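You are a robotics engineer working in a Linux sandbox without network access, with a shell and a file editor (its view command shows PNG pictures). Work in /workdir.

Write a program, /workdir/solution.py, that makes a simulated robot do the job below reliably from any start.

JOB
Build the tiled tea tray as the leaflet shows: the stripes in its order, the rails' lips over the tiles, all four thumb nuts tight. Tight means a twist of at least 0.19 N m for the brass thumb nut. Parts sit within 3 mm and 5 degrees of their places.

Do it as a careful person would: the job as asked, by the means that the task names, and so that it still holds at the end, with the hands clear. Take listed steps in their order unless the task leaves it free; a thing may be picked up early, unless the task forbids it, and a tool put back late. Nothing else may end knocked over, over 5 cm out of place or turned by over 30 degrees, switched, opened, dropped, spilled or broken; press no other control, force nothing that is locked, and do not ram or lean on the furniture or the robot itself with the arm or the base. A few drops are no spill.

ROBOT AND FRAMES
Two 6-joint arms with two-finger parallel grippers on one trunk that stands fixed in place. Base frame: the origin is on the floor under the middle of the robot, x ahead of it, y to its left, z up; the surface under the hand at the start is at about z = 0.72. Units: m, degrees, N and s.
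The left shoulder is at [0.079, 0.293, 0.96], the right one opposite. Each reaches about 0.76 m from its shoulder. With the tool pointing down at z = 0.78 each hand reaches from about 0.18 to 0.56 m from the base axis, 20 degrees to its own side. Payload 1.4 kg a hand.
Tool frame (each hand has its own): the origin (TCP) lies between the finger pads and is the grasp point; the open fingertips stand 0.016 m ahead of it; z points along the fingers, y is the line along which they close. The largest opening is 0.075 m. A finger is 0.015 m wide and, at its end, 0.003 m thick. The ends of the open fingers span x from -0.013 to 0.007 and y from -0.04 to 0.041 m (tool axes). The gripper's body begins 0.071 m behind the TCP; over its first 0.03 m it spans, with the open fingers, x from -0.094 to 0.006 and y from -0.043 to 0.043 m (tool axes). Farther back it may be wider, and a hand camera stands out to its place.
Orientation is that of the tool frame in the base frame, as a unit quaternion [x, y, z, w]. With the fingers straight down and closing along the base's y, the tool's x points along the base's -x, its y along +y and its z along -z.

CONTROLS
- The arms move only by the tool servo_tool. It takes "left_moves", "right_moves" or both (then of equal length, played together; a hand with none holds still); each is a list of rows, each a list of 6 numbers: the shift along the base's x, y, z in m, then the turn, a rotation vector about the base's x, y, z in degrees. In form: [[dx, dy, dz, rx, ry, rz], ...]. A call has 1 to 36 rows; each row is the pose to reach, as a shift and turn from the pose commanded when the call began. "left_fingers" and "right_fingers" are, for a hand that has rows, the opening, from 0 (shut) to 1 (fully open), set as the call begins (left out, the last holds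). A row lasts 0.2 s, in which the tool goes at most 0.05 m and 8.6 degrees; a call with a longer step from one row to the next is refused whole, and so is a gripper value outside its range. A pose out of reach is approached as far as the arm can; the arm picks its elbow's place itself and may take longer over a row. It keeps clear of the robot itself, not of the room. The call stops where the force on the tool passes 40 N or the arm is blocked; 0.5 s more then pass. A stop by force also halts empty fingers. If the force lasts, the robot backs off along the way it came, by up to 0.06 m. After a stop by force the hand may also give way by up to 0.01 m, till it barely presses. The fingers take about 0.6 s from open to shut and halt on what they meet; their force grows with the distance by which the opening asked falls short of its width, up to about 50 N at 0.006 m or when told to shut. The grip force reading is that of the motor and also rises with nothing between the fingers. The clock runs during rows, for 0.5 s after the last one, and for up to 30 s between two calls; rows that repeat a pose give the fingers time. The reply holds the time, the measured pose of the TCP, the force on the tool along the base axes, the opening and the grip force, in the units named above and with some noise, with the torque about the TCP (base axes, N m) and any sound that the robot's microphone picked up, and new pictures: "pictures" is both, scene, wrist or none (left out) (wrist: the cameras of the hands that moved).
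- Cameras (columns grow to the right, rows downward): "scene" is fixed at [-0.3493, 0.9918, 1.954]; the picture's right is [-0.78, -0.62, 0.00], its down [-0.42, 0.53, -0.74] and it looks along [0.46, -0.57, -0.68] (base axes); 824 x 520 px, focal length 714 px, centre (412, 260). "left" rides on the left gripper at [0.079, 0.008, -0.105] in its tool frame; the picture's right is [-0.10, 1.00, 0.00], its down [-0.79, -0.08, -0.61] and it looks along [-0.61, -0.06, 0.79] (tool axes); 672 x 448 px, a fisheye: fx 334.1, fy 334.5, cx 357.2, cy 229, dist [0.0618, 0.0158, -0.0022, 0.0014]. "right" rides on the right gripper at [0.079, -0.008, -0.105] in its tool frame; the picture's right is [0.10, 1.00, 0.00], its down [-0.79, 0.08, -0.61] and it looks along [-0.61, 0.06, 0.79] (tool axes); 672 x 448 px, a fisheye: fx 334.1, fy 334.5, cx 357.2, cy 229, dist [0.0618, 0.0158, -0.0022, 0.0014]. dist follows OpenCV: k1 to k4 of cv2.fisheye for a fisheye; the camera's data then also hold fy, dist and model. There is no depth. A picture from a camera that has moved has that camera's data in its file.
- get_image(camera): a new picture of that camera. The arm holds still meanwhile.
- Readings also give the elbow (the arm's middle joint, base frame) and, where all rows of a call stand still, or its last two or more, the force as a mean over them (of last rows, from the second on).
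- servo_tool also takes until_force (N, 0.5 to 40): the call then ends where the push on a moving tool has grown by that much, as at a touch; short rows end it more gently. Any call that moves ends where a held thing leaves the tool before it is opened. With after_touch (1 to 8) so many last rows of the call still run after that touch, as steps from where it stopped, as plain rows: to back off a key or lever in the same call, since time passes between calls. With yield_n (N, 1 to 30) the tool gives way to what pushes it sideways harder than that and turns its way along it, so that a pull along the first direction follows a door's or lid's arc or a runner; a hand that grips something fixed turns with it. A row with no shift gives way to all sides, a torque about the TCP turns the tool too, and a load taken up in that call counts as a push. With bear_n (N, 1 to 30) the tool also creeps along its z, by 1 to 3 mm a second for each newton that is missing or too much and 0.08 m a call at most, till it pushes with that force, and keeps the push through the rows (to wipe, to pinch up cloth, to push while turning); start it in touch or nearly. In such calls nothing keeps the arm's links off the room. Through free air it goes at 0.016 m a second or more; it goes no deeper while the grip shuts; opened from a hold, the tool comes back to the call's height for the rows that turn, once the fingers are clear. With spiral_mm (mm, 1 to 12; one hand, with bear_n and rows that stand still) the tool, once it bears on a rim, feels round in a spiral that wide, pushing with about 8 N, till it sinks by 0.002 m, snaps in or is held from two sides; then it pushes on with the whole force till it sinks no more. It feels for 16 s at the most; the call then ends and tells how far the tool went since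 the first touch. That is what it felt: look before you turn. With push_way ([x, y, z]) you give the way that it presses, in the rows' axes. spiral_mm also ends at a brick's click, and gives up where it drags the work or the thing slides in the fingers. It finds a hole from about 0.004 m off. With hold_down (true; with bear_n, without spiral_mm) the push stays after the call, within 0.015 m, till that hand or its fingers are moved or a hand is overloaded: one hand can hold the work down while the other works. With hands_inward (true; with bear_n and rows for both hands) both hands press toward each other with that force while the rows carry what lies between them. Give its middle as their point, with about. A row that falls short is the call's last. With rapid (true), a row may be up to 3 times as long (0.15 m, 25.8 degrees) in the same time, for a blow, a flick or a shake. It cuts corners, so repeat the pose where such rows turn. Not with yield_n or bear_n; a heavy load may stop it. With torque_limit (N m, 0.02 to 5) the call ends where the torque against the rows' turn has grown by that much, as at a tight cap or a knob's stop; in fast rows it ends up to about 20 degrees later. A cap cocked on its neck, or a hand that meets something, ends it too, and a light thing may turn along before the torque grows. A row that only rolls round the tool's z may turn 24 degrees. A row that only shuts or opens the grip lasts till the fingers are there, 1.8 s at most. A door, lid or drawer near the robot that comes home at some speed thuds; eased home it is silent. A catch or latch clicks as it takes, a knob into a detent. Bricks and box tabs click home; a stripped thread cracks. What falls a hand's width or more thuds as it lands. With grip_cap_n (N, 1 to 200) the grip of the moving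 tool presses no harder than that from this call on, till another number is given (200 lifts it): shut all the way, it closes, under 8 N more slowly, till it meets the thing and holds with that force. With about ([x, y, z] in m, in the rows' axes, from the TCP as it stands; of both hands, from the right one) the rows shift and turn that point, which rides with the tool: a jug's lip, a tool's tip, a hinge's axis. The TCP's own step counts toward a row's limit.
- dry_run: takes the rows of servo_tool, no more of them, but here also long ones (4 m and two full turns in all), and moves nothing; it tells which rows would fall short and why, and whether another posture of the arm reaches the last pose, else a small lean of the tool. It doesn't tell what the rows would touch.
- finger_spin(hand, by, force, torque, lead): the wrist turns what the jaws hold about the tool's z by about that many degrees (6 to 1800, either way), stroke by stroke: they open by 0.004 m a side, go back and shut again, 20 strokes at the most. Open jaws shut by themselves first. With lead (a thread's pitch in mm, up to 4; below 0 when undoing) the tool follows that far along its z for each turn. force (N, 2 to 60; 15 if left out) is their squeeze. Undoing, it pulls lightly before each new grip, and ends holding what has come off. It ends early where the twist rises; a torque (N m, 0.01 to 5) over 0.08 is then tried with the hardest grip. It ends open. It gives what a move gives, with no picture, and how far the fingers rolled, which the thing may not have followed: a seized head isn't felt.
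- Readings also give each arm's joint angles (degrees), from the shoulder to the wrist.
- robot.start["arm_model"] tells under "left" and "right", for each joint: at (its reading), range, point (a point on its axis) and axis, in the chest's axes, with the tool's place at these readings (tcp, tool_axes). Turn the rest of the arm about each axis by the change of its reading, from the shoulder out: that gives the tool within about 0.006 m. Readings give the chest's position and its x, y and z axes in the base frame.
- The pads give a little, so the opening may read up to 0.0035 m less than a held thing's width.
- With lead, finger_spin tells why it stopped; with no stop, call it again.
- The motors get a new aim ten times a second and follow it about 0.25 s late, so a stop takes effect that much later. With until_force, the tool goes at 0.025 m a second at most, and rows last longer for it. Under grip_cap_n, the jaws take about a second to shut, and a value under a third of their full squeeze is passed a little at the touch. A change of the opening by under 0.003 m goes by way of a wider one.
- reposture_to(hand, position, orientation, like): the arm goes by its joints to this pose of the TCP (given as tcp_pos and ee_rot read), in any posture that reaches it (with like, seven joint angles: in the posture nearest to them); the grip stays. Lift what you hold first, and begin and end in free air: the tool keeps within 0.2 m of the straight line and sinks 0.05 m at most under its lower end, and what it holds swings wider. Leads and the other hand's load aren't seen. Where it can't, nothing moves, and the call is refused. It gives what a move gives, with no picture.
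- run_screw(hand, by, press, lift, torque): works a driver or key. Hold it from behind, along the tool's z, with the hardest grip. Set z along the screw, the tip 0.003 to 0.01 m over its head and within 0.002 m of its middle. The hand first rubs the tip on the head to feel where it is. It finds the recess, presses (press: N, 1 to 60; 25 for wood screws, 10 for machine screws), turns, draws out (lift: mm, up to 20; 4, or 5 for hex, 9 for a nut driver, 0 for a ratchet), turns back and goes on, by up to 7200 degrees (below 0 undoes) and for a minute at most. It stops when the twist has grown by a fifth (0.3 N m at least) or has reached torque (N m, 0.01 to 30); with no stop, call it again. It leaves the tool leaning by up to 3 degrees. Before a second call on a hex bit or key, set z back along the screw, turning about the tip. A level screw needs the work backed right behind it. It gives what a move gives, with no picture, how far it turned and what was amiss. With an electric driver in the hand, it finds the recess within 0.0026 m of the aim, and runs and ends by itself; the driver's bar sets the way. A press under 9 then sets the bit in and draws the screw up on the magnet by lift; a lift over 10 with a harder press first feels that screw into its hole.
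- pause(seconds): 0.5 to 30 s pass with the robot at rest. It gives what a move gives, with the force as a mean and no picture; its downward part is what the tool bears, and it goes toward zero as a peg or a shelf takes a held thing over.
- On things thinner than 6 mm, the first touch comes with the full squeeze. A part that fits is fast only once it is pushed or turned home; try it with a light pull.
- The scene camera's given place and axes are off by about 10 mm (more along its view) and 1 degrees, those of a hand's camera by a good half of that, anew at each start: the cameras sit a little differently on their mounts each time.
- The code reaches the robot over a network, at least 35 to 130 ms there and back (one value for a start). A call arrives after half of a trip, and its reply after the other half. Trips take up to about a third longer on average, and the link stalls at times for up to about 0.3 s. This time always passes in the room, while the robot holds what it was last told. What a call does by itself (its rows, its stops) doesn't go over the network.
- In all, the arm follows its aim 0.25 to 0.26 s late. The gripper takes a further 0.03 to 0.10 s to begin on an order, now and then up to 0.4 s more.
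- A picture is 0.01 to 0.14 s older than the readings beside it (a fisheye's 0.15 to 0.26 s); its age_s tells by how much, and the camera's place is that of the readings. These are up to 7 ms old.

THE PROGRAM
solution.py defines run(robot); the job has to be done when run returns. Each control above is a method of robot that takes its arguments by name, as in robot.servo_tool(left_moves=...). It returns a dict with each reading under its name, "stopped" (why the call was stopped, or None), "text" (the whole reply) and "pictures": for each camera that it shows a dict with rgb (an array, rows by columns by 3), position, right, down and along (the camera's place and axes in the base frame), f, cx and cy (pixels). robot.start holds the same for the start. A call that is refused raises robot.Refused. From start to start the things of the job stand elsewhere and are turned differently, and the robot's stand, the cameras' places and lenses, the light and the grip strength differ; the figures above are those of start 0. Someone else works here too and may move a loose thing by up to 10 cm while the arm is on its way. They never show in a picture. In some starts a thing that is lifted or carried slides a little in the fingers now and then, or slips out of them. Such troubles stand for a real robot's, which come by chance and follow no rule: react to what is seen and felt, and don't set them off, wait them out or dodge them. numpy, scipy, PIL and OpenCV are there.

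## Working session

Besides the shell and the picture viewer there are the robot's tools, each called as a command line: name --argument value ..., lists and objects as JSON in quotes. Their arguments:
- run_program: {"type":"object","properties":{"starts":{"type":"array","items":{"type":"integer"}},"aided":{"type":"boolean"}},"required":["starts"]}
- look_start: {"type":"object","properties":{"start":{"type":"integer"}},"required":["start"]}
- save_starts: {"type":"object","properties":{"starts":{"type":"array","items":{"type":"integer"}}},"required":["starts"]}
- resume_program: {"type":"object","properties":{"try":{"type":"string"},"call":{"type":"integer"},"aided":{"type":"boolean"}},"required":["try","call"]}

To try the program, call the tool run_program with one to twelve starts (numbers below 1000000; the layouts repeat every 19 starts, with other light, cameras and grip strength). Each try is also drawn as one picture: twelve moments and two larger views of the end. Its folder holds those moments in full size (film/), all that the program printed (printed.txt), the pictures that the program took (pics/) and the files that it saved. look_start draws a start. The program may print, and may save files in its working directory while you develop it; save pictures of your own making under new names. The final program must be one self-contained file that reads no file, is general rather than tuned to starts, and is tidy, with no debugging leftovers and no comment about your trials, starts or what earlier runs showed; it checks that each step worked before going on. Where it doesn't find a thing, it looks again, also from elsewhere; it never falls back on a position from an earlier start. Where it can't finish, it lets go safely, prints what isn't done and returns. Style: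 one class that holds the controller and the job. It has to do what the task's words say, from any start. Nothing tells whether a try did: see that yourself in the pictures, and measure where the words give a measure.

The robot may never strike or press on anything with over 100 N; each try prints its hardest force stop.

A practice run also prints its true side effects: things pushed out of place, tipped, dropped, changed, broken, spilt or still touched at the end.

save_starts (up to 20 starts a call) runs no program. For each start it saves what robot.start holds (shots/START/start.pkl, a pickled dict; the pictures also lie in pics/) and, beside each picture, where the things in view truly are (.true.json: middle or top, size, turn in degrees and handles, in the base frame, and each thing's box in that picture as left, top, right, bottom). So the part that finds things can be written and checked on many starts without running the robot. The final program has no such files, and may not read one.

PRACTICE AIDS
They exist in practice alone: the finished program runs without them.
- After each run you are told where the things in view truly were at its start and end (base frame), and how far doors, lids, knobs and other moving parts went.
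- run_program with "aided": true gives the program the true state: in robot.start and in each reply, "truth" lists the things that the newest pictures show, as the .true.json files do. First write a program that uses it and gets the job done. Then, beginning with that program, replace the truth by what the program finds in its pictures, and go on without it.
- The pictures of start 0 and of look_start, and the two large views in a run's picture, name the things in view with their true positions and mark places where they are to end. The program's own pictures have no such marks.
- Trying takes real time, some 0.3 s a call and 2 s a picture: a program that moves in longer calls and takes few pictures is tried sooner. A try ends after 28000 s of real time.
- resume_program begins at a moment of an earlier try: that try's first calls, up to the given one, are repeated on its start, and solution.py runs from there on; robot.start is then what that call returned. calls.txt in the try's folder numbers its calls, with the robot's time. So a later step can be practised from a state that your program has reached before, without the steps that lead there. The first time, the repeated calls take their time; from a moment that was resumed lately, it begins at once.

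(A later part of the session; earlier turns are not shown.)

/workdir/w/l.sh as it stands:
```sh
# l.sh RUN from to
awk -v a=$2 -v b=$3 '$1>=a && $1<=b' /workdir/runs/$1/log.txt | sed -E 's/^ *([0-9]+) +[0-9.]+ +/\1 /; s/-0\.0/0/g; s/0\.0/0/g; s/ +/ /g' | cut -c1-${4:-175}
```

run_program --starts '[95,96,97,98,99,100,101,102,103,104,105,106]'

```text
start 95: the program ran to its end; ended at 714 s after 240 calls; force stops 0; side effects: none; picture: runs/015_start95/film.png
truly, at the start (base frame, m): walnut base board middle [0.42, -0.06, 0.746], turned -90.0 degrees; wide white tile middle [0.537, 0.188, 0.733], turned -89.0 degrees; narrow grey tile middle [0.6, 0.121, 0.731], turned -112.0 degrees; wide white tile middle [0.535, 0.315, 0.733], turned -89.0 degrees; narrow black tile middle [0.536, 0.275, 0.733], turned -89.0 degrees; wide beige tile middle [0.662, 0.246, 0.725], turned -5.0 degrees; narrow black tile middle [0.381, 0.193, 0.733], turned -89.0 degrees; wide white tile middle [0.382, 0.153, 0.733], turned -89.0 degrees; narrow grey tile middle [0.534, 0.355, 0.733], turned -89.0 degrees; wide beige tile middle [0.38, 0.266, 0.733], turned -89.0 degrees; narrow grey tile middle [0.38, 0.226, 0.733], turned -89.0 degrees; wide white tile middle [0.379, 0.313, 0.733], turned -89.0 degrees; narrow black tile middle [0.378, 0.353, 0.733], turned -89.0 degrees; long rail middle [0.48, -0.28, 0.735], turned 0.0 degrees; handle bar middle [0.55, -0.403, 0.749], turned -90.0 degrees; long rail middle [0.48, -0.338, 0.735], turned 0.0 degrees
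truly, at the end (base frame, m): walnut base board middle [0.42, -0.06, 0.746], turned -90.0 degrees; wide white tile middle [0.537, 0.188, 0.733], turned -89.0 degrees; narrow grey tile middle [0.6, 0.121, 0.731], turned -111.0 degrees; wide white tile middle [0.42, -0.075, 0.735], turned -90.0 degrees; narrow black tile middle [0.536, 0.275, 0.733], turned -89.0 degrees; wide beige tile middle [0.662, 0.246, 0.725], turned -5.0 degrees; narrow black tile middle [0.42, -0.052, 0.735], turned -90.0 degrees; wide white tile middle [0.42, 0.019, 0.735], turned -90.0 degrees; narrow grey tile middle [0.421, -0.099, 0.735], turned -90.0 degrees; wide beige tile middle [0.42, -0.028, 0.735], turned -90.0 degrees; narrow grey tile middle [0.42, 0.042, 0.735], turned -90.0 degrees; wide white tile middle [0.42, 0.065, 0.735], turned -90.0 degrees; narrow black tile middle [0.42, -0.005, 0.735], turned -90.0 degrees; long rail middle [0.48, -0.28, 0.735], turned 0.0 degrees; handle bar middle [0.55, -0.403, 0.749], turned -90.0 degrees; long rail middle [0.48, -0.338, 0.735], turned 0.0 degrees
Gave up, as the tile is not where it was.  Not done: tile 9, tile 10, tile 11, tile 12, the check of the tiles, the front rail, the back rail, the left bar, the right bar, nut 1, nut 2, nut 3, nut 4
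calls 240 t 713.7 wall 1343 cpu 148

start 96: the program ran to its end; ended at 1193 s after 364 calls; force stops 0; side effects: none; picture: runs/015_start96/film.png
truly, at the start (base frame, m): walnut base board middle [0.361, -0.375, 0.746], turned -135.0 degrees; wide white tile middle [0.615, -0.389, 0.731], turned 138.0 degrees; narrow grey tile middle [0.537, -0.383, 0.725], turned 148.0 degrees; wide white tile middle [0.712, -0.191, 0.733], turned -135.0 degrees; narrow black tile middle [0.683, -0.219, 0.733], turned -135.0 degrees; wide beige tile middle [0.655, -0.247, 0.733], turned -135.0 degrees; narrow black tile middle [0.517, -0.165, 0.733], turned -135.0 degrees; wide white tile middle [0.488, -0.193, 0.733], turned -135.0 degrees; narrow grey tile middle [0.74, -0.162, 0.733], turned -135.0 degrees; wide beige tile middle [0.568, -0.113, 0.733], turned -135.0 degrees; narrow grey tile middle [0.54, -0.142, 0.733], turned -135.0 degrees; wide white tile middle [0.601, -0.08, 0.733], turned -135.0 degrees; narrow black tile middle [0.63, -0.052, 0.733], turned -135.0 degrees; long rail middle [0.247, -0.573, 0.735], turned -45.0 degrees; handle bar middle [0.21, -0.709, 0.749], turned -135.0 degrees; long rail middle [0.206, -0.614, 0.735], turned -45.0 degrees
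truly, at the end (base frame, m): walnut base board middle [0.361, -0.375, 0.746], turned -135.0 degrees; wide white tile middle [0.417, -0.319, 0.735], turned 45.0 degrees; narrow grey tile middle [0.433, -0.303, 0.735], turned 45.0 degrees; wide white tile middle [0.364, -0.367, 0.745], turned -63.0 degrees; narrow black tile middle [0.684, -0.219, 0.733], turned -135.0 degrees; wide beige tile middle [0.318, -0.418, 0.735], turned -135.0 degrees; narrow black tile middle [0.399, -0.335, 0.735], turned -135.0 degrees; wide white tile middle [0.449, -0.286, 0.735], turned -135.0 degrees; narrow grey tile middle [0.296, -0.348, 0.745], turned -75.0 degrees; wide beige tile middle [0.383, -0.353, 0.735], turned -135.0 degrees; narrow grey tile middle [0.335, -0.402, 0.735], turned -135.0 degrees; wide white tile middle [0.35, -0.385, 0.735], turned -135.0 degrees; narrow black tile middle [0.367, -0.369, 0.735], turned -135.0 degrees; long rail middle [0.247, -0.573, 0.735], turned -45.0 degrees; handle bar middle [0.21, -0.709, 0.749], turned -135.0 degrees; long rail middle [0.206, -0.614, 0.735], turned -45.0 degrees
Gave up, as the tile is out of reach.  Not done: tile 10, tile 11, tile 12, the check of the tiles, the front rail, the back rail, the left bar, the right bar, nut 1, nut 2, nut 3, nut 4
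calls 364 t 1193.3 wall 2049 cpu 296

start 97: the program ran to its end; ended at 1163 s after 323 calls; force stops 0; side effects: none; picture: runs/015_start97/film.png
truly, at the start (base frame, m): walnut base board middle [0.424, 0.046, 0.746], turned -87.0 degrees; wide white tile middle [0.597, 0.324, 0.733], turned -81.0 degrees; narrow grey tile middle [0.538, 0.252, 0.733], turned -90.0 degrees; wide white tile middle [0.538, 0.419, 0.733], turned -90.0 degrees; narrow black tile middle [0.538, 0.379, 0.733], turned -90.0 degrees; wide beige tile middle [0.614, 0.097, 0.725], turned -78.0 degrees; narrow black tile middle [0.382, 0.299, 0.733], turned -90.0 degrees; wide white tile middle [0.382, 0.259, 0.733], turned -90.0 degrees; narrow grey tile middle [0.538, 0.459, 0.733], turned -90.0 degrees; wide beige tile middle [0.382, 0.372, 0.733], turned -90.0 degrees; narrow grey tile middle [0.382, 0.332, 0.733], turned -90.0 degrees; wide white tile middle [0.382, 0.419, 0.733], turned -90.0 degrees; narrow black tile middle [0.367, 0.466, 0.733], turned 90.0 degrees; long rail middle [0.48, -0.18, 0.735], turned 0.0 degrees; handle bar middle [0.55, -0.303, 0.749], turned -90.0 degrees; long rail middle [0.48, -0.238, 0.735], turned 0.0 degrees
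truly, at the end (base frame, m): walnut base board middle [0.424, 0.046, 0.746], turned -87.0 degrees; wide white tile middle [0.597, 0.324, 0.733], turned -81.0 degrees; narrow grey tile middle [0.426, 0.007, 0.735], turned -87.0 degrees; wide white tile middle [0.425, 0.031, 0.735], turned -86.0 degrees; narrow black tile middle [0.538, 0.378, 0.733], turned -90.0 degrees; wide beige tile middle [0.614, 0.097, 0.725], turned -78.0 degrees; narrow black tile middle [0.421, 0.101, 0.735], turned -86.0 degrees; wide white tile middle [0.416, 0.171, 0.735], turned -86.0 degrees; narrow grey tile middle [0.538, 0.458, 0.733], turned -90.0 degrees; wide beige tile middle [0.422, 0.077, 0.735], turned -86.0 degrees; narrow grey tile middle [0.418, 0.147, 0.735], turned -87.0 degrees; wide white tile middle [0.419, 0.124, 0.735], turned -86.0 degrees; narrow black tile middle [0.424, 0.054, 0.735], turned 94.0 degrees; long rail middle [0.48, -0.18, 0.735], turned 0.0 degrees; handle bar middle [0.55, -0.303, 0.749], turned -90.0 degrees; long rail middle [0.48, -0.238, 0.735], turned 0.0 degrees
Gave up, as the tile is out of reach.  Not done: tile 9, tile 10, tile 11, tile 12, the check of the tiles, the front rail, the back rail, the left bar, the right bar, nut 1, nut 2, nut 3, nut 4
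calls 323 t 1163.4 wall 1951 cpu 262

start 98: the program ran to its end; ended at 1633 s after 604 calls; force stops 0; side effects: none; picture: runs/015_start98/film.png
truly, at the start (base frame, m): walnut base board middle [0.43, 0.045, 0.746], turned -88.0 degrees; wide white tile middle [0.538, 0.292, 0.733], turned -90.0 degrees; narrow grey tile middle [0.602, 0.161, 0.725], turned 139.0 degrees; wide white tile middle [0.538, 0.419, 0.733], turned -90.0 degrees; narrow black tile middle [0.538, 0.379, 0.733], turned -90.0 degrees; wide beige tile middle [0.538, 0.339, 0.733], turned -90.0 degrees; narrow black tile middle [0.382, 0.299, 0.733], turned -90.0 degrees; wide white tile middle [0.382, 0.259, 0.733], turned -90.0 degrees; narrow grey tile middle [0.538, 0.459, 0.733], turned -90.0 degrees; wide beige tile middle [0.382, 0.372, 0.733], turned -90.0 degrees; narrow grey tile middle [0.656, 0.317, 0.725], turned -170.0 degrees; wide white tile middle [0.382, 0.419, 0.733], turned -90.0 degrees; narrow black tile middle [0.382, 0.459, 0.733], turned -90.0 degrees; long rail middle [0.48, -0.18, 0.735], turned 0.0 degrees; handle bar middle [0.55, -0.303, 0.749], turned -90.0 degrees; long rail middle [0.48, -0.238, 0.735], turned 0.0 degrees
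truly, at the end (base frame, m): walnut base board middle [0.43, 0.045, 0.746], turned -88.0 degrees; wide white tile middle [0.431, 0.03, 0.735], turned -88.0 degrees; narrow grey tile middle [0.431, 0.007, 0.735], turned 92.0 degrees; wide white tile middle [0.434, -0.063, 0.735], turned -88.0 degrees; narrow black tile middle [0.435, -0.086, 0.735], turned -88.0 degrees; wide beige tile middle [0.432, -0.016, 0.735], turned -88.0 degrees; narrow black tile middle [0.429, 0.101, 0.735], turned -88.0 degrees; wide white tile middle [0.427, 0.17, 0.735], turned -88.0 degrees; narrow grey tile middle [0.428, 0.147, 0.735], turned -88.0 degrees; wide beige tile middle [0.43, 0.077, 0.735], turned -88.0 degrees; narrow grey tile middle [0.433, -0.039, 0.735], turned -88.0 degrees; wide white tile middle [0.428, 0.124, 0.735], turned -88.0 degrees; narrow black tile middle [0.43, 0.054, 0.735], turned -88.0 degrees; long rail middle [0.51, 0.047, 0.74], turned 92.0 degrees; handle bar middle [0.426, 0.198, 0.768], turned 92.0 degrees; long rail middle [0.351, 0.042, 0.74], turned -89.0 degrees
Gave up, as a nut is not to be found.  Not done: nut 4
calls 604 t 1633.4 wall 2863 cpu 232

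start 99: the program ran to its end; ended at 694 s after 300 calls; force stops 0; side effects: inlay bar0 is still touched; picture: runs/015_start99/film.png
truly, at the start (base frame, m): walnut base board middle [0.37, 0.04, 0.746], turned -90.0 degrees; wide white tile middle [0.55, 0.138, 0.725], turned 159.0 degrees; narrow grey tile middle [0.537, 0.271, 0.733], turned -93.0 degrees; wide white tile middle [0.482, 0.42, 0.733], turned -89.0 degrees; narrow black tile middle [0.483, 0.38, 0.733], turned -89.0 degrees; wide beige tile middle [0.484, 0.34, 0.733], turned -89.0 degrees; narrow black tile middle [0.243, 0.113, 0.725], turned 172.0 degrees; wide white tile middle [0.33, 0.257, 0.733], turned -89.0 degrees; narrow grey tile middle [0.481, 0.46, 0.733], turned -89.0 degrees; wide beige tile middle [0.327, 0.37, 0.733], turned -89.0 degrees; narrow grey tile middle [0.328, 0.33, 0.733], turned -89.0 degrees; wide white tile middle [0.326, 0.417, 0.733], turned -89.0 degrees; narrow black tile middle [0.325, 0.457, 0.733], turned -89.0 degrees; long rail middle [0.43, -0.18, 0.735], turned 0.0 degrees; handle bar middle [0.5, -0.303, 0.749], turned -90.0 degrees; long rail middle [0.43, -0.238, 0.735], turned 0.0 degrees
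truly, at the end (base frame, m): walnut base board middle [0.37, 0.04, 0.746], turned -90.0 degrees; wide white tile middle [0.37, -0.067, 0.735], turned -90.0 degrees; narrow grey tile middle [0.37, -0.044, 0.735], turned -90.0 degrees; wide white tile middle [0.371, 0.025, 0.735], turned -90.0 degrees; narrow black tile middle [0.371, -0.092, 0.735], turned -90.0 degrees; wide beige tile middle [0.37, -0.021, 0.735], turned -90.0 degrees; narrow black tile middle [0.371, 0.095, 0.735], turned -90.0 degrees; wide white tile middle [0.371, 0.165, 0.735], turned -90.0 degrees; narrow grey tile middle [0.371, 0.002, 0.735], turned -90.0 degrees; wide beige tile middle [0.371, 0.072, 0.735], turned -90.0 degrees; narrow grey tile middle [0.371, 0.142, 0.735], turned -90.0 degrees; wide white tile middle [0.37, 0.118, 0.735], turned -90.0 degrees; narrow black tile middle [0.371, 0.049, 0.735], turned -90.0 degrees; long rail middle [0.45, 0.04, 0.74], turned 90.0 degrees; handle bar middle [0.368, 0.188, 0.796], turned -90.0 degrees; long rail middle [0.29, 0.04, 0.74], turned -90.0 degrees
Gave up, as a place is out of the right hand's reach.  Not done: the left bar, the right bar, nut 1, nut 2, nut 3, nut 4
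The right hand could not be taken out of the way.
calls 300 t 693.7 wall 1359 cpu 107

start 100: the program ran to its end; ended at 1633 s after 593 calls; force stops 0; side effects: none; picture: runs/015_start100/film.png
truly, at the start (base frame, m): walnut base board middle [0.461, 0.087, 0.746], turned -94.0 degrees; wide white tile middle [0.582, 0.342, 0.733], turned -89.0 degrees; narrow grey tile middle [0.582, 0.302, 0.733], turned -89.0 degrees; wide white tile middle [0.581, 0.469, 0.733], turned -89.0 degrees; narrow black tile middle [0.722, 0.234, 0.725], turned 19.0 degrees; wide beige tile middle [0.582, 0.389, 0.733], turned -89.0 degrees; narrow black tile middle [0.426, 0.348, 0.733], turned -89.0 degrees; wide white tile middle [0.426, 0.308, 0.733], turned -89.0 degrees; narrow grey tile middle [0.58, 0.509, 0.733], turned -89.0 degrees; wide beige tile middle [0.425, 0.421, 0.733], turned -89.0 degrees; narrow grey tile middle [0.426, 0.381, 0.733], turned -89.0 degrees; wide white tile middle [0.425, 0.468, 0.733], turned -89.0 degrees; narrow black tile middle [0.424, 0.508, 0.733], turned -89.0 degrees; long rail middle [0.53, -0.13, 0.735], turned 0.0 degrees; handle bar middle [0.6, -0.253, 0.749], turned -90.0 degrees; long rail middle [0.53, -0.188, 0.735], turned 0.0 degrees
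truly, at the end (base frame, m): walnut base board middle [0.461, 0.087, 0.746], turned -94.0 degrees; wide white tile middle [0.46, 0.072, 0.735], turned -94.0 degrees; narrow grey tile middle [0.459, 0.049, 0.735], turned -94.0 degrees; wide white tile middle [0.454, -0.021, 0.735], turned -94.0 degrees; narrow black tile middle [0.452, -0.044, 0.735], turned 86.0 degrees; wide beige tile middle [0.457, 0.026, 0.735], turned -94.0 degrees; narrow black tile middle [0.466, 0.142, 0.735], turned -94.0 degrees; wide white tile middle [0.471, 0.212, 0.735], turned -94.0 degrees; narrow grey tile middle [0.455, 0.002, 0.735], turned -94.0 degrees; wide beige tile middle [0.464, 0.119, 0.735], turned -94.0 degrees; narrow grey tile middle [0.469, 0.188, 0.735], turned -94.0 degrees; wide white tile middle [0.468, 0.165, 0.735], turned -94.0 degrees; narrow black tile middle [0.462, 0.095, 0.735], turned -94.0 degrees; long rail middle [0.541, 0.081, 0.74], turned 86.0 degrees; handle bar middle [0.449, -0.065, 0.768], turned -94.0 degrees; long rail middle [0.382, 0.092, 0.74], turned -94.0 degrees
The tray is built.
calls 593 t 1633.2 wall 3085 cpu 198

start 101: the program ran to its end; ended at 1562 s after 593 calls; force stops 0; side effects: none; picture: runs/015_start101/film.png
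truly, at the start (base frame, m): walnut base board middle [0.37, -0.01, 0.746], turned -90.0 degrees; wide white tile middle [0.488, 0.242, 0.733], turned -90.0 degrees; narrow grey tile middle [0.488, 0.202, 0.733], turned -90.0 degrees; wide white tile middle [0.488, 0.369, 0.733], turned -90.0 degrees; narrow black tile middle [0.488, 0.329, 0.733], turned -90.0 degrees; wide beige tile middle [0.488, 0.289, 0.733], turned -90.0 degrees; narrow black tile middle [0.546, 0.107, 0.725], turned 139.0 degrees; wide white tile middle [0.332, 0.209, 0.733], turned -90.0 degrees; narrow grey tile middle [0.488, 0.409, 0.733], turned -90.0 degrees; wide beige tile middle [0.332, 0.322, 0.733], turned -90.0 degrees; narrow grey tile middle [0.332, 0.282, 0.733], turned -90.0 degrees; wide white tile middle [0.332, 0.369, 0.733], turned -90.0 degrees; narrow black tile middle [0.332, 0.409, 0.733], turned -90.0 degrees; long rail middle [0.43, -0.23, 0.735], turned 0.0 degrees; handle bar middle [0.5, -0.353, 0.749], turned -90.0 degrees; long rail middle [0.43, -0.288, 0.735], turned 0.0 degrees
truly, at the end (base frame, m): walnut base board middle [0.37, -0.01, 0.746], turned -90.0 degrees; wide white tile middle [0.371, -0.024, 0.735], turned -90.0 degrees; narrow grey tile middle [0.371, -0.048, 0.735], turned -90.0 degrees; wide white tile middle [0.37, -0.119, 0.735], turned -90.0 degrees; narrow black tile middle [0.371, -0.001, 0.735], turned -90.0 degrees; wide beige tile middle [0.371, -0.071, 0.735], turned -90.0 degrees; narrow black tile middle [0.37, -0.142, 0.735], turned 90.0 degrees; wide white tile middle [0.372, 0.069, 0.735], turned -90.0 degrees; narrow grey tile middle [0.37, -0.095, 0.735], turned -90.0 degrees; wide beige tile middle [0.371, 0.022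, 0.735], turned -90.0 degrees; narrow grey tile middle [0.372, 0.092, 0.735], turned -90.0 degrees; wide white tile middle [0.372, 0.116, 0.735], turned -90.0 degrees; narrow black tile middle [0.371, 0.046, 0.735], turned -90.0 degrees; long rail middle [0.45, -0.01, 0.74], turned 89.0 degrees; handle bar middle [0.371, 0.144, 0.768], turned -90.0 degrees; long rail middle [0.29, -0.009, 0.74], turned -90.0 degrees
The tray is built.
calls 593 t 1562.2 wall 2937 cpu 184

start 102: the program ran to its end; ended at 774 s after 328 calls; force stops 0; side effects: inlay bar0 is still touched; picture: runs/015_start102/film.png
truly, at the start (base frame, m): walnut base board middle [0.461, 0.008, 0.746], turned -89.0 degrees; wide white tile middle [0.65, 0.141, 0.725], turned 93.0 degrees; narrow grey tile middle [0.594, 0.208, 0.733], turned -90.0 degrees; wide white tile middle [0.593, 0.375, 0.733], turned -90.0 degrees; narrow black tile middle [0.593, 0.335, 0.733], turned -90.0 degrees; wide beige tile middle [0.593, 0.295, 0.733], turned -90.0 degrees; narrow black tile middle [0.438, 0.254, 0.733], turned -90.0 degrees; wide white tile middle [0.438, 0.214, 0.733], turned -90.0 degrees; narrow grey tile middle [0.592, 0.415, 0.733], turned -90.0 degrees; wide beige tile middle [0.437, 0.327, 0.733], turned -90.0 degrees; narrow grey tile middle [0.437, 0.287, 0.733], turned -90.0 degrees; wide white tile middle [0.437, 0.374, 0.733], turned -90.0 degrees; narrow black tile middle [0.436, 0.414, 0.733], turned -90.0 degrees; long rail middle [0.53, -0.23, 0.735], turned 0.0 degrees; handle bar middle [0.6, -0.353, 0.749], turned -90.0 degrees; long rail middle [0.53, -0.288, 0.735], turned 0.0 degrees
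truly, at the end (base frame, m): walnut base board middle [0.461, 0.008, 0.746], turned -89.0 degrees; wide white tile middle [0.462, -0.1, 0.735], turned 91.0 degrees; narrow grey tile middle [0.462, -0.03, 0.735], turned -89.0 degrees; wide white tile middle [0.461, -0.007, 0.735], turned -89.0 degrees; narrow black tile middle [0.463, -0.124, 0.735], turned -89.0 degrees; wide beige tile middle [0.462, -0.053, 0.735], turned -89.0 degrees; narrow black tile middle [0.461, 0.063, 0.735], turned -89.0 degrees; wide white tile middle [0.46, 0.086, 0.735], turned -89.0 degrees; narrow grey tile middle [0.462, -0.076, 0.735], turned -89.0 degrees; wide beige tile middle [0.461, 0.039, 0.735], turned -89.0 degrees; narrow grey tile middle [0.46, 0.11, 0.735], turned -89.0 degrees; wide white tile middle [0.46, 0.133, 0.735], turned -89.0 degrees; narrow black tile middle [0.461, 0.016, 0.735], turned -89.0 degrees; long rail middle [0.54, 0.008, 0.74], turned 91.0 degrees; handle bar middle [0.456, 0.157, 0.796], turned -89.0 degrees; long rail middle [0.381, 0.006, 0.74], turned -89.0 degrees
Gave up, as a place is out of the right hand's reach.  Not done: the left bar, the right bar, nut 1, nut 2, nut 3, nut 4
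The right hand could not be taken out of the way.
calls 328 t 773.8 wall 1510 cpu 128

start 103: the program ran to its end; ended at 1601 s after 503 calls; force stops 0; side effects: none; picture: runs/015_start103/film.png
truly, at the start (base frame, m): walnut base board middle [0.47, 0.09, 0.746], turned -90.0 degrees; wide white tile middle [0.598, 0.352, 0.733], turned -89.0 degrees; narrow grey tile middle [0.598, 0.312, 0.733], turned -89.0 degrees; wide white tile middle [0.596, 0.479, 0.733], turned -89.0 degrees; narrow black tile middle [0.649, 0.207, 0.725], turned 19.0 degrees; wide beige tile middle [0.597, 0.399, 0.733], turned -89.0 degrees; narrow black tile middle [0.442, 0.357, 0.733], turned -89.0 degrees; wide white tile middle [0.442, 0.317, 0.733], turned -89.0 degrees; narrow grey tile middle [0.596, 0.519, 0.733], turned -89.0 degrees; wide beige tile middle [0.441, 0.43, 0.733], turned -89.0 degrees; narrow grey tile middle [0.441, 0.39, 0.733], turned -89.0 degrees; wide white tile middle [0.44, 0.477, 0.733], turned -89.0 degrees; narrow black tile middle [0.44, 0.517, 0.733], turned -89.0 degrees; long rail middle [0.53, -0.13, 0.735], turned 0.0 degrees; handle bar middle [0.6, -0.253, 0.749], turned -90.0 degrees; long rail middle [0.53, -0.188, 0.735], turned 0.0 degrees
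truly, at the end (base frame, m): walnut base board middle [0.47, 0.09, 0.746], turned -90.0 degrees; wide white tile middle [0.47, 0.075, 0.735], turned -90.0 degrees; narrow grey tile middle [0.471, 0.052, 0.735], turned -90.0 degrees; wide white tile middle [0.471, -0.018, 0.735], turned -90.0 degrees; narrow black tile middle [0.471, -0.042, 0.735], turned 90.0 degrees; wide beige tile middle [0.471, 0.029, 0.735], turned -90.0 degrees; narrow black tile middle [0.471, 0.145, 0.735], turned -90.0 degrees; wide white tile middle [0.47, 0.215, 0.735], turned -90.0 degrees; narrow grey tile middle [0.47, 0.005, 0.735], turned -90.0 degrees; wide beige tile middle [0.47, 0.122, 0.735], turned -90.0 degrees; narrow grey tile middle [0.471, 0.192, 0.735], turned -90.0 degrees; wide white tile middle [0.47, 0.168, 0.735], turned -90.0 degrees; narrow black tile middle [0.47, 0.099, 0.735], turned -90.0 degrees; long rail middle [0.55, 0.091, 0.74], turned 90.0 degrees; handle bar middle [0.577, -0.174, 0.739], turned 130.0 degrees; long rail middle [0.391, 0.09, 0.74], turned -90.0 degrees
Gave up, as the bar is not where it was.  Not done: the right bar, nut 1, nut 2, nut 3, nut 4
calls 503 t 1600.9 wall 2631 cpu 338

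start 104: the program ran to its end; ended at 1396 s after 528 calls; force stops 3, the hardest at 40 N; side effects: none; picture: runs/015_start104/film.png
truly, at the start (base frame, m): walnut base board middle [0.456, -0.047, 0.746], turned -88.0 degrees; wide white tile middle [0.591, 0.2, 0.733], turned -89.0 degrees; narrow grey tile middle [0.631, 0.038, 0.725], turned 151.0 degrees; wide white tile middle [0.588, 0.327, 0.733], turned -89.0 degrees; narrow black tile middle [0.589, 0.287, 0.733], turned -89.0 degrees; wide beige tile middle [0.59, 0.247, 0.733], turned -89.0 degrees; narrow black tile middle [0.435, 0.203, 0.733], turned -89.0 degrees; wide white tile middle [0.436, 0.163, 0.733], turned -89.0 degrees; narrow grey tile middle [0.587, 0.367, 0.733], turned -89.0 degrees; wide beige tile middle [0.433, 0.276, 0.733], turned -89.0 degrees; narrow grey tile middle [0.434, 0.236, 0.733], turned -89.0 degrees; wide white tile middle [0.432, 0.323, 0.733], turned -89.0 degrees; narrow black tile middle [0.431, 0.363, 0.733], turned -89.0 degrees; long rail middle [0.53, -0.28, 0.735], turned 0.0 degrees; handle bar middle [0.6, -0.403, 0.749], turned -90.0 degrees; long rail middle [0.53, -0.338, 0.735], turned 0.0 degrees
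truly, at the end (base frame, m): walnut base board middle [0.456, -0.047, 0.746], turned -89.0 degrees; wide white tile middle [0.459, -0.154, 0.735], turned -88.0 degrees; narrow grey tile middle [0.459, -0.131, 0.735], turned 92.0 degrees; wide white tile middle [0.457, -0.062, 0.735], turned -88.0 degrees; narrow black tile middle [0.46, -0.178, 0.735], turned -89.0 degrees; wide beige tile middle [0.458, -0.108, 0.735], turned -88.0 degrees; narrow black tile middle [0.456, -0.038, 0.735], turned -88.0 degrees; wide white tile middle [0.455, 0.032, 0.735], turned -88.0 degrees; narrow grey tile middle [0.458, -0.085, 0.735], turned -88.0 degrees; wide beige tile middle [0.456, -0.015, 0.735], turned -88.0 degrees; narrow grey tile middle [0.454, 0.055, 0.735], turned -88.0 degrees; wide white tile middle [0.453, 0.078, 0.735], turned -88.0 degrees; narrow black tile middle [0.455, 0.008, 0.735], turned -88.0 degrees; long rail middle [0.377, -0.048, 0.74], turned -89.0 degrees; handle bar middle [0.453, 0.106, 0.768], turned -89.0 degrees; long rail middle [0.536, -0.045, 0.74], turned 91.0 degrees
Gave up, as a place is out of the right hand's reach.  Not done: the right bar, nut 1, nut 2, nut 3, nut 4
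The right hand could not be taken out of the way.
calls 528 t 1396.2 wall 2567 cpu 314

start 105: the program ran to its end; ended at 1901 s after 682 calls; force stops 3, the hardest at 40 N; side effects: none; picture: runs/015_start105/film.png
truly, at the start (base frame, m): walnut base board middle [0.485, -0.049, 0.746], turned -88.0 degrees; wide white tile middle [0.588, 0.192, 0.733], turned -90.0 degrees; narrow grey tile middle [0.665, 0.079, 0.729], turned 8.0 degrees; wide white tile middle [0.588, 0.319, 0.733], turned -90.0 degrees; narrow black tile middle [0.588, 0.279, 0.733], turned -90.0 degrees; wide beige tile middle [0.672, 0.239, 0.732], turned 90.0 degrees; narrow black tile middle [0.432, 0.199, 0.733], turned -90.0 degrees; wide white tile middle [0.432, 0.159, 0.733], turned -90.0 degrees; narrow grey tile middle [0.588, 0.359, 0.733], turned -90.0 degrees; wide beige tile middle [0.432, 0.272, 0.733], turned -90.0 degrees; narrow grey tile middle [0.335, 0.295, 0.725], turned -2.0 degrees; wide white tile middle [0.432, 0.319, 0.733], turned -90.0 degrees; narrow black tile middle [0.432, 0.359, 0.733], turned -90.0 degrees; long rail middle [0.53, -0.28, 0.735], turned 0.0 degrees; handle bar middle [0.6, -0.403, 0.749], turned -90.0 degrees; long rail middle [0.53, -0.338, 0.735], turned 0.0 degrees
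truly, at the end (base frame, m): walnut base board middle [0.491, -0.052, 0.746], turned -91.0 degrees; wide white tile middle [0.491, -0.159, 0.735], turned -90.0 degrees; narrow grey tile middle [0.491, -0.136, 0.735], turned 90.0 degrees; wide white tile middle [0.492, -0.067, 0.735], turned -91.0 degrees; narrow black tile middle [0.492, -0.043, 0.735], turned -90.0 degrees; wide beige tile middle [0.491, -0.113, 0.735], turned 89.0 degrees; narrow black tile middle [0.492, 0.003, 0.735], turned -90.0 degrees; wide white tile middle [0.492, 0.026, 0.735], turned -90.0 degrees; narrow grey tile middle [0.491, -0.09, 0.735], turned -91.0 degrees; wide beige tile middle [0.492, -0.02, 0.735], turned -90.0 degrees; narrow grey tile middle [0.493, 0.049, 0.735], turned -90.0 degrees; wide white tile middle [0.493, 0.073, 0.735], turned -91.0 degrees; narrow black tile middle [0.49, -0.184, 0.735], turned -91.0 degrees; long rail middle [0.411, -0.051, 0.74], turned -91.0 degrees; handle bar middle [0.494, 0.1, 0.768], turned -91.0 degrees; long rail middle [0.571, -0.053, 0.74], turned 90.0 degrees
Gave up, as the board is not where it was.  Not done: nut 2, nut 3, nut 4
calls 682 t 1900.5 wall 3398 cpu 349

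start 106: the program ran to its end; ended at 604 s after 227 calls; force stops 0; side effects: none; picture: runs/015_start106/film.png
truly, at the start (base frame, m): walnut base board middle [0.42, -0.11, 0.746], turned -90.0 degrees; wide white tile middle [0.538, 0.141, 0.733], turned -90.0 degrees; narrow grey tile middle [0.538, 0.101, 0.733], turned -90.0 degrees; wide white tile middle [0.538, 0.268, 0.733], turned -90.0 degrees; narrow black tile middle [0.677, 0.165, 0.725], turned -169.0 degrees; wide beige tile middle [0.538, 0.188, 0.733], turned -90.0 degrees; narrow black tile middle [0.382, 0.148, 0.733], turned -90.0 degrees; wide white tile middle [0.382, 0.108, 0.733], turned -90.0 degrees; narrow grey tile middle [0.538, 0.308, 0.733], turned -90.0 degrees; wide beige tile middle [0.382, 0.221, 0.733], turned -90.0 degrees; narrow grey tile middle [0.382, 0.181, 0.733], turned -90.0 degrees; wide white tile middle [0.382, 0.268, 0.733], turned -90.0 degrees; narrow black tile middle [0.382, 0.308, 0.733], turned -90.0 degrees; long rail middle [0.48, -0.33, 0.735], turned 0.0 degrees; handle bar middle [0.55, -0.453, 0.749], turned -90.0 degrees; long rail middle [0.48, -0.388, 0.735], turned 0.0 degrees
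truly, at the end (base frame, m): walnut base board middle [0.42, -0.11, 0.746], turned -90.0 degrees; wide white tile middle [0.538, 0.141, 0.733], turned -90.0 degrees; narrow grey tile middle [0.538, 0.101, 0.733], turned -90.0 degrees; wide white tile middle [0.421, -0.125, 0.735], turned -90.0 degrees; narrow black tile middle [0.677, 0.165, 0.725], turned -169.0 degrees; wide beige tile middle [0.478, 0.069, 0.736], turned -99.0 degrees; narrow black tile middle [0.421, -0.101, 0.735], turned -90.0 degrees; wide white tile middle [0.421, -0.032, 0.735], turned -90.0 degrees; narrow grey tile middle [0.421, -0.148, 0.735], turned -90.0 degrees; wide beige tile middle [0.421, -0.078, 0.735], turned -90.0 degrees; narrow grey tile middle [0.42, -0.008, 0.735], turned -90.0 degrees; wide white tile middle [0.42, 0.015, 0.735], turned -90.0 degrees; narrow black tile middle [0.42, -0.055, 0.735], turned -90.0 degrees; long rail middle [0.48, -0.33, 0.735], turned 0.0 degrees; handle bar middle [0.55, -0.453, 0.749], turned -90.0 degrees; long rail middle [0.48, -0.388, 0.735], turned 0.0 degrees
Gave up, as the tile is not where it was.  Not done: tile 9, tile 10, tile 11, tile 12, the check of the tiles, the front rail, the back rail, the left bar, the right bar, nut 1, nut 2, nut 3, nut 4
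calls 227 t 604.4 wall 1118 cpu 103
```

```bash
cd /workdir; for s in $(seq 95 106); do echo "== $s"; grep -E "TROUBLE|RAKE|STEP" runs/015_start$s/log.txt | awk '/STEP/{s=$4; next} {$2=""; print "s" s, $0}' | sed 's/TROUBLE //' | cut -c1-110 | uniq -f2 -c | awk '{$1=$1};1'; done
```

```text
== 95
1 s9 144 RAKE tile-beige [388.0 111.7 719.0 0.6] ease 17.22 [376.0 111.6 719.0 0.6] [291.0 110.6 719.0 0.6]
1 s9 154 RAKE tile-beige [388.4 112.0 718.9 0.6] ease 17.22 [376.4 111.9 718.9 0.6] [291.5 110.9 718.9 0.6]
1 s9 164 the tile is not where it was
1 s9 170 RAKE tile-beige [388.0 111.6 719.1 0.7] ease 17.22 [376.0 111.5 719.1 0.7] [291.0 110.5 719.1 0.7]
5 s9 182 the tile is not where it was
1 s9 225 RAKE tile-beige [388.1 111.5 719.1 0.7] ease 17.22 [376.1 111.3 719.1 0.7] [291.1 110.3 719.1 0.7]
1 s9 237 the tile is not where it was
== 96
1 s6 95 RAKE tile-black [632.9 -52.1 728.0 -45.2] ease 19.28 [615.3 -34.3 728.0 -45.2]
1 s10 195 RAKE tile-white [713.9 -190.3 728.0 -45.2] ease 16.25 [654.0 -130.0 728.0 -45.2]
1 s10 214 RAKE tile-grey [743.0 -161.5 728.0 -44.9] ease 13.27 [734.5 -172.0 728.0 -33.0] [728.4 -184.0 728.0 -
2 s10 231 the tile is not where it was
5 s10 281 the tile is out of reach
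== 97
1 s9 170 a tile is not to be found
1 s9 190 the tile is out of reach
3 s9 220 a tile is not to be found
2 s9 298 the tile is out of reach
== 98
1 s21 522 the fingers missed the nut
5 s21 538 the nut is not where it was
1 s21 601 a nut is not to be found
== 99
14 s16 287 a place is out of the right hand's reach
== 100
1 s12 183 RAKE tile-black [730.9 222.9 720.0 -72.3] ease 18.28 [703.7 205.9 720.0 -43.7]
== 101
1 s9 154 the tile is not where it was
1 s15 273 the rail is not seated
== 102
1 s9 157 the tile sits askew in the fingers
14 s16 315 a place is out of the right hand's reach
== 103
1 s17 333 the bar is not where it was
3 s17 364 a bar is not to be found
1 s17 449 the bar is not where it was
1 s17 473 the bar is out of reach
1 s17 500 the bar is not where it was
== 104
1 s10 183 the board is not where it was
1 s14 269 the rail is not where it was
1 s15 339 the rail is not seated
1 s15 429 the rail does not go over its studs
4 s15 435 the rail is not where it was
1 s17 507 the bar is not where it was
1 s17 510 the right hand was stopped
1 s17 511 a place is out of the right hand's reach
1 s17 513 the right hand was stopped
10 s17 518 a place is out of the right hand's reach
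== 105
1 s11 215 the tile is not where it was
1 s16 351 the bar is not seated
1 s16 354 the bar is not where it was
2 s16 405 the bar is not seated
1 s18 500 the nut is not where it was
1 s19 607 the board is not where it was
1 s19 609 the left hand was stopped
2 s19 620 the board is not where it was
1 s19 634 the left hand was stopped
2 s19 657 the board is not where it was
1 s19 677 the left hand was stopped
== 106
1 s9 183 the left hand was stopped
6 s9 189 the tile is not where it was
```

```bash
cd /workdir; for s in 98 100 101 105; do echo == $s; grep -E "TWIST|RECHECK|STEP (18|19|20|21)" runs/015_start$s/log.txt | cut -c1-120; done
```

```text
== 98
 332  785.9 STEP 18 nut 1
 389  954.5 TWIST idle 0.03 [27.0 28.0 10.0 25.0 35.0]
 391  957.3 STEP 19 nut 2
 461 1164.3 TWIST idle 0.03 [26.0 12.0 19.0 35.0]
 463 1167.3 STEP 20 nut 3
 514 1318.2 TWIST idle 0.03 [25.0 28.0 32.0]
 516 1321.1 STEP 21 nut 4
== 100
 313  795.6 STEP 18 nut 1
 378 1003.1 TWIST idle 0.04 [19.0 9.0 14.0 25.0 29.0 34.0]
 380 1006.1 STEP 19 nut 2
 449 1224.2 TWIST idle 0.03 [13.0 22.0 30.0]
 451 1227.2 STEP 20 nut 3
 508 1399.0 TWIST idle 0.03 [12.0 21.0 31.0]
 510 1402.0 STEP 21 nut 4
 566 1580.8 TWIST idle 0.04 [17.0 26.0 31.0]
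 571 1591.3 RECHECK [-153.0 -82.5]
 578 1605.0 TWIST idle 0.03 [34.0]
 580 1607.6 RECHECK [153.0 -82.5]
 590 1625.7 TWIST idle 0.03 [20.0 10.0 18.0 30.0]
== 101
 333  820.9 STEP 18 nut 1
 386  990.9 TWIST idle 0.03 [18.0 21.0 25.0 27.0 36.0]
 388  993.9 STEP 19 nut 2
 456 1195.4 TWIST idle 0.03 [18.0 25.0 39.0]
 458 1198.4 STEP 20 nut 3
 513 1350.7 TWIST idle 0.07 [17.0 22.0 28.0 30.0 24.0 18.0 33.0]
 515 1353.7 STEP 21 nut 4
 568 1511.8 TWIST idle 0.03 [35.0]
 573 1522.0 RECHECK [153.0 -82.5]
 581 1539.8 TWIST idle 0.03 [27.0 39.0]
 583 1542.5 RECHECK [-153.0 -82.5]
 590 1555.9 TWIST idle 0.03 [35.0]
== 105
 489 1334.0 STEP 18 nut 1
 551 1507.8 TWIST idle 0.03 [2.0 1.0 2.0 4.0 0.0 1.0 0.0 -1.0 8.0 1.0]
 572 1566.2 TWIST idle 0.03 [21.0 28.0 40.0]
 574 1569.2 STEP 19 nut 2
```

```bash
cd /workdir; bash w/l.sh 015_start99 279 292 175; echo; bash w/l.sh 015_start102 308 317 175
```

```text
279 . r [453.4 -302.2 769.2 -4.4] lag [-1.7 -0.2 -0.9 -0.1 0.2 -0.1] F [0.4 0.1 -2.5] Mz 02 G 59 gap 21.6 
280 . r [313.2 187.8 819.4 -6.2] lag [-1.9 -0.2 0.8 0 0.5 0.1] F [-0.3 -1.9 0.3] Mz 05 G 59 gap 21.6 PIC 
280 look [-0.6 -0.1 0 0 0.3 0.2] fix [-0.6 -0.1 0 0 0.3 0.2] share 0.74 held 0.71 [-47.8 0 22.6] [0 -23.7 -0.1]
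281 . r [315.3 214.3 814.2 -6.6] lag [1.5 0.3 1.8 0.1 -0.2 0.2] F [-3.1 -9.7 1.1] Mz 01 G 59 gap 21.6 PIC 
281 firm [-1.4 -5.5 -2.2 -0.3 0.2 -0.1] fix [-2.2 -5.7 -2.2 -0.3 0.5 0.1] share 0.71 held 0.68 [-47.5 0 22.4] [0 -23.3 -0.1]
281 line_up [-0.2 -5.7 0 -0.3 -0.4 0.1]
282 . r [314.8 217.9 812.7 -6.6] lag [0.6 -0.6 0.1 0 0 0.3] F [1.3 1.8 -2.0] Mz 03 G 59 gap 21.6 PIC 
282 firm [-1.1 6.9 1.1 0.2 -0.1 0.1] fix [-3.3 1.2 -1.2 -0.1 0.4 0.2] share 0.23 held 0.67 [-47.7 0 22.4] [0 -23.2 -0.1]
282 line_up [-2.0 4.6 -0.8 0 -0.1 0.2]
283 . r [315.7 212.4 811.1 -6.4] lag [0 -2.4 -2.2 -0.7 0.1 0.2] F [2.9 7.5 -3.2] Mz 05 G 59 gap 21.6 PIC 
283 firm [-0.7 -4.2 0.2 0.3 -0.2 0] fix [-3.9 -3.0 -1.0 0.3 0.2 0.3] share 0.76 held 0.73 [-47.4 0 22.4] [0 -23.3 -0.1]
283 line_up [-2.0 -5.0 -1.9 -0.3 0.1 0.1]
284 . r [317.5 217.3 815.5 -6.9] lag [0.1 -1.5 0.7 0.3 -0.1 0.3] F [-1.8 -2.4 -0.7] Mz 02 G 59 gap 21.6 PIC 
284 firm [2.8 -3.8 0.3 -0.2 0 0.1] fix [-1.1 -6.8 -0.7 0.1 0.2 0.4] share 0.51 held 0.73 [-47.3 0 22.5] [0 -23.2 -0.1]
284 line_up [2.7 -3.4 2.4 0.7 -0.2 0.2]
285 . r [317.3 216.8 815.3 -6.9] lag [1.9 -5.1 2.2 0.6 -0.3 0.4] F [-1.4 -1.8 0.2] Mz 04 G 59 gap 21.6 OOR PIC 
285 firm [-1.6 0.3 -0.2 0 0.2 -0.4] fix [-2.7 -6.6 -0.9 0.1 0.4 0] share 0.64 held 0.71 [-47.5 0 22.7] [0 -23.1 -0.1]
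285 line_up [1.1 -4.1 1.8 0.5 -0.1 -0.2]
286 . r [315.2 216.0 812.7 -6.5] lag [0.5 -9.3 1.0 0.6 -0.1 0.4] F [0 1.0 -1.3] Mz 00 G 59 gap 21.6 PIC 
286 firm [3.9 -0.5 1.1 0.2 -0.4 0.3] fix [1.2 -7.1 0.3 0.3 0 0.3] share 0.49 held 0.73 [-47.3 0 22.5] [0 -23.3 -0.1]
286 line_up [2.8 -5.1 0.7 0.3 -0.1 0.3]
287 . r [315.2 216.5 812.5 -6.6] lag [0 0 0 0 0 0] F [-1.7 -1.6 -0.8] Mz 02 G 59 gap 21.6 OOR PIC 
287 firm [-0.2 0 0 -0.1 0.1 0] fix [1.0 -7.0 0.2 0.3 0.1 0.3] share 0.48 held 0.68 [-47.4 0 22.6] [0 -23.2 -0.1]
287 TROUBLE a place is out of the right hand's reach
288 . r [314.7 217.0 812.3 -6.6] lag [-0.5 0.5 -0.2 0 0 0] F [-0.5 -1.9 -0.4] Mz 02 G 59 gap 21.6 
288 TROUBLE a place is out of the right hand's reach
289 . r [314.7 217.0 812.4 -6.7] lag [-0.5 0.5 -0.1 0.1 0 0] F [-0.3 -1.7 -0.5] Mz 03 G 59 gap 21.6 
289 TROUBLE a place is out of the right hand's reach
290 . r [314.8 217.1 812.4 -6.7] lag [-0.4 0.6 -0.1 0.1 0 0] F [-1.0 -2.2 0.3] Mz 00 G 59 gap 21.6 
290 TROUBLE a place is out of the right hand's reach
291 . r [314.8 217.1 812.5 -6.6] lag [-0.4 0.6 0 0.1 -0.1 0.1] F [-1.3 -0.9 -1.4] Mz 03 G 59 gap 21.6 
291 TROUBLE a place is out of the right hand's reach
292 . r [314.8 217.1 812.5 -6.6] lag [-0.4 0.6 0 0.1 -0.1 0.1] F [-0.5 -1.1 0.2] Mz 02 G 59 gap 21.6 
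292 TROUBLE a place is out of the right hand's reach

308 . r [384.3 145.7 811.9 -5.8] lag [-2.1 -2.0 -0.6 0.1 0.5 0.2] F [1.3 2.1 0.3] Mz 03 G 60 gap 22.2 PIC 
308 look [-1.1 -0.6 0 0.2 0.2 0.3] fix [-1.1 -0.6 0 0.2 0.2 0.3] share 0.74 held 0.59 [-68.5 -0.1 21.3] [0.1 -24.0 0.3]
309 . r [386.3 172.6 805.4 -5.8] lag [0.4 -0.8 0 -0.2 0 0.1] F [-3.9 -6.1 -0.3] Mz 02 G 60 gap 22.2 PIC 
309 firm [0.1 -4.9 -2.1 -0.2 0.5 -0.5] fix [-1.1 -5.5 -2.1 0 0.7 -0.2] share 0.59 held 0.66 [-68.0 -0.1 21.2] [0.1 -23.6 0.3]
309 line_up [-0.1 -6.5 -2.1 -0.5 0.1 -0.4]
310 . r [387.4 178.7 808.5 -6.1] lag [1.4 0.6 1.5 0.4 -0.3 0] F [-4.4 -7.7 0.7] Mz 07 G 60 gap 22.2 PIC 
310 firm [0.5 -2.0 0.9 0.2 -0.4 0.5] fix [-0.5 -7.5 -1.3 0.1 0.3 0.3] share 0.46 held 0.62 [-68.0 -0.1 21.1] [0.1 -23.7 0.3]
310 line_up [1.9 -1.1 2.2 0.7 -0.5 0.4]
311 . r [382.1 176.7 804.5 -5.8] lag [-2.5 -2.8 -1.2 0 0 0] F [-1.0 -4.0 -0.1] Mz 05 G 60 gap 22.2 PIC 
311 firm [-0.2 -0.1 0.7 0.2 -0.4 0.1] fix [-0.8 -7.6 -0.5 0.4 -0.1 0.4] share 0.47 held 0.63 [-68.1 -0.1 21.2] [0.1 -23.6 0.2]
311 line_up [-3.5 -3.6 -0.9 -0.1 -0.4 0.3]
312 . r [382.1 176.8 804.5 -5.8] lag [-5.5 -5.8 -2.3 -0.1 -0.3 0.2] F [-2.5 -3.1 -1.5] Mz 02 G 60 gap 21.6 OOR PIC 
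312 firm [-2.2 7.9 -0.8 -0.1 0.3 -0.3] fix [-3.0 0.3 -1.3 0.3 0.2 0.1] share 0.26 held 0.62 [-68.0 -0.1 21.2] [0 -23.6 0.2]
312 line_up [-5.9 4.0 -2.1 -0.1 0 -0.1]
313 . r [386.7 173.8 805.0 -6.0] lag [-5.6 -5.5 -3.6 -0.3 -0.3 -0.1] F [-2.0 -1.2 -1.3] Mz 04 G 60 gap 21.6 PIC 
313 firm [3.2 -6.3 1.6 0.2 -0.2 0.2] fix [0.2 -6.0 0.3 0.4 0.1 0.4] share 0.49 held 0.64 [-68.1 -0.1 21.2] [0 -23.6 0.2]
313 line_up [1.8 -5.2 0.1 0 -0.2 -0.1]
314 . r [383.6 175.0 804.2 -5.7] lag [-7.4 -8.4 -4.4 -0.4 -0.1 0.1] F [1.3 2.1 -1.3] Mz -0.11 G 60 gap 22.4 PIC 
314 firm [-4.0 6.1 -1.2 -0.2 0.1 -0.3] fix [-3.8 0.1 -1.0 0.2 0.1 0] share 0.26 held 0.65 [-68.1 -0.1 21.3] [0.1 -23.5 0.2]
314 line_up [-5.3 1.8 -2.3 -0.4 0.2 -0.2]
315 . r [388.5 175.7 808.6 -5.9] lag [-6.6 -6.0 -1.7 0 -0.3 0.1] F [1.1 1.5 -3.5] Mz 05 G 59 gap 22.0 PIC 
315 firm [1.6 -3.8 5.8 0.4 -0.4 0] fix [-2.2 -3.8 4.8 0.6 -0.3 0.1] share 0.71 held 0.63 [-68.1 -0.1 21.2] [0.1 -23.4 0.3]
315 TROUBLE a place is out of the right hand's reach
316 . r [388.1 175.1 806.6 -5.7] lag [-7.0 -6.6 -3.7 -0.2 -0.2 0.2] F [-0.6 1.2 -0.8] Mz 01 G 60 gap 22.0 
316 TROUBLE a place is out of the right hand's reach
317 . r [388.1 175.0 806.5 -5.7] lag [-7.0 -6.7 -3.8 -0.2 0 0.2] F [0.9 0 -0.2] Mz 01 G 60 gap 22.0 
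317 TROUBLE a place is out of the right hand's reach
```

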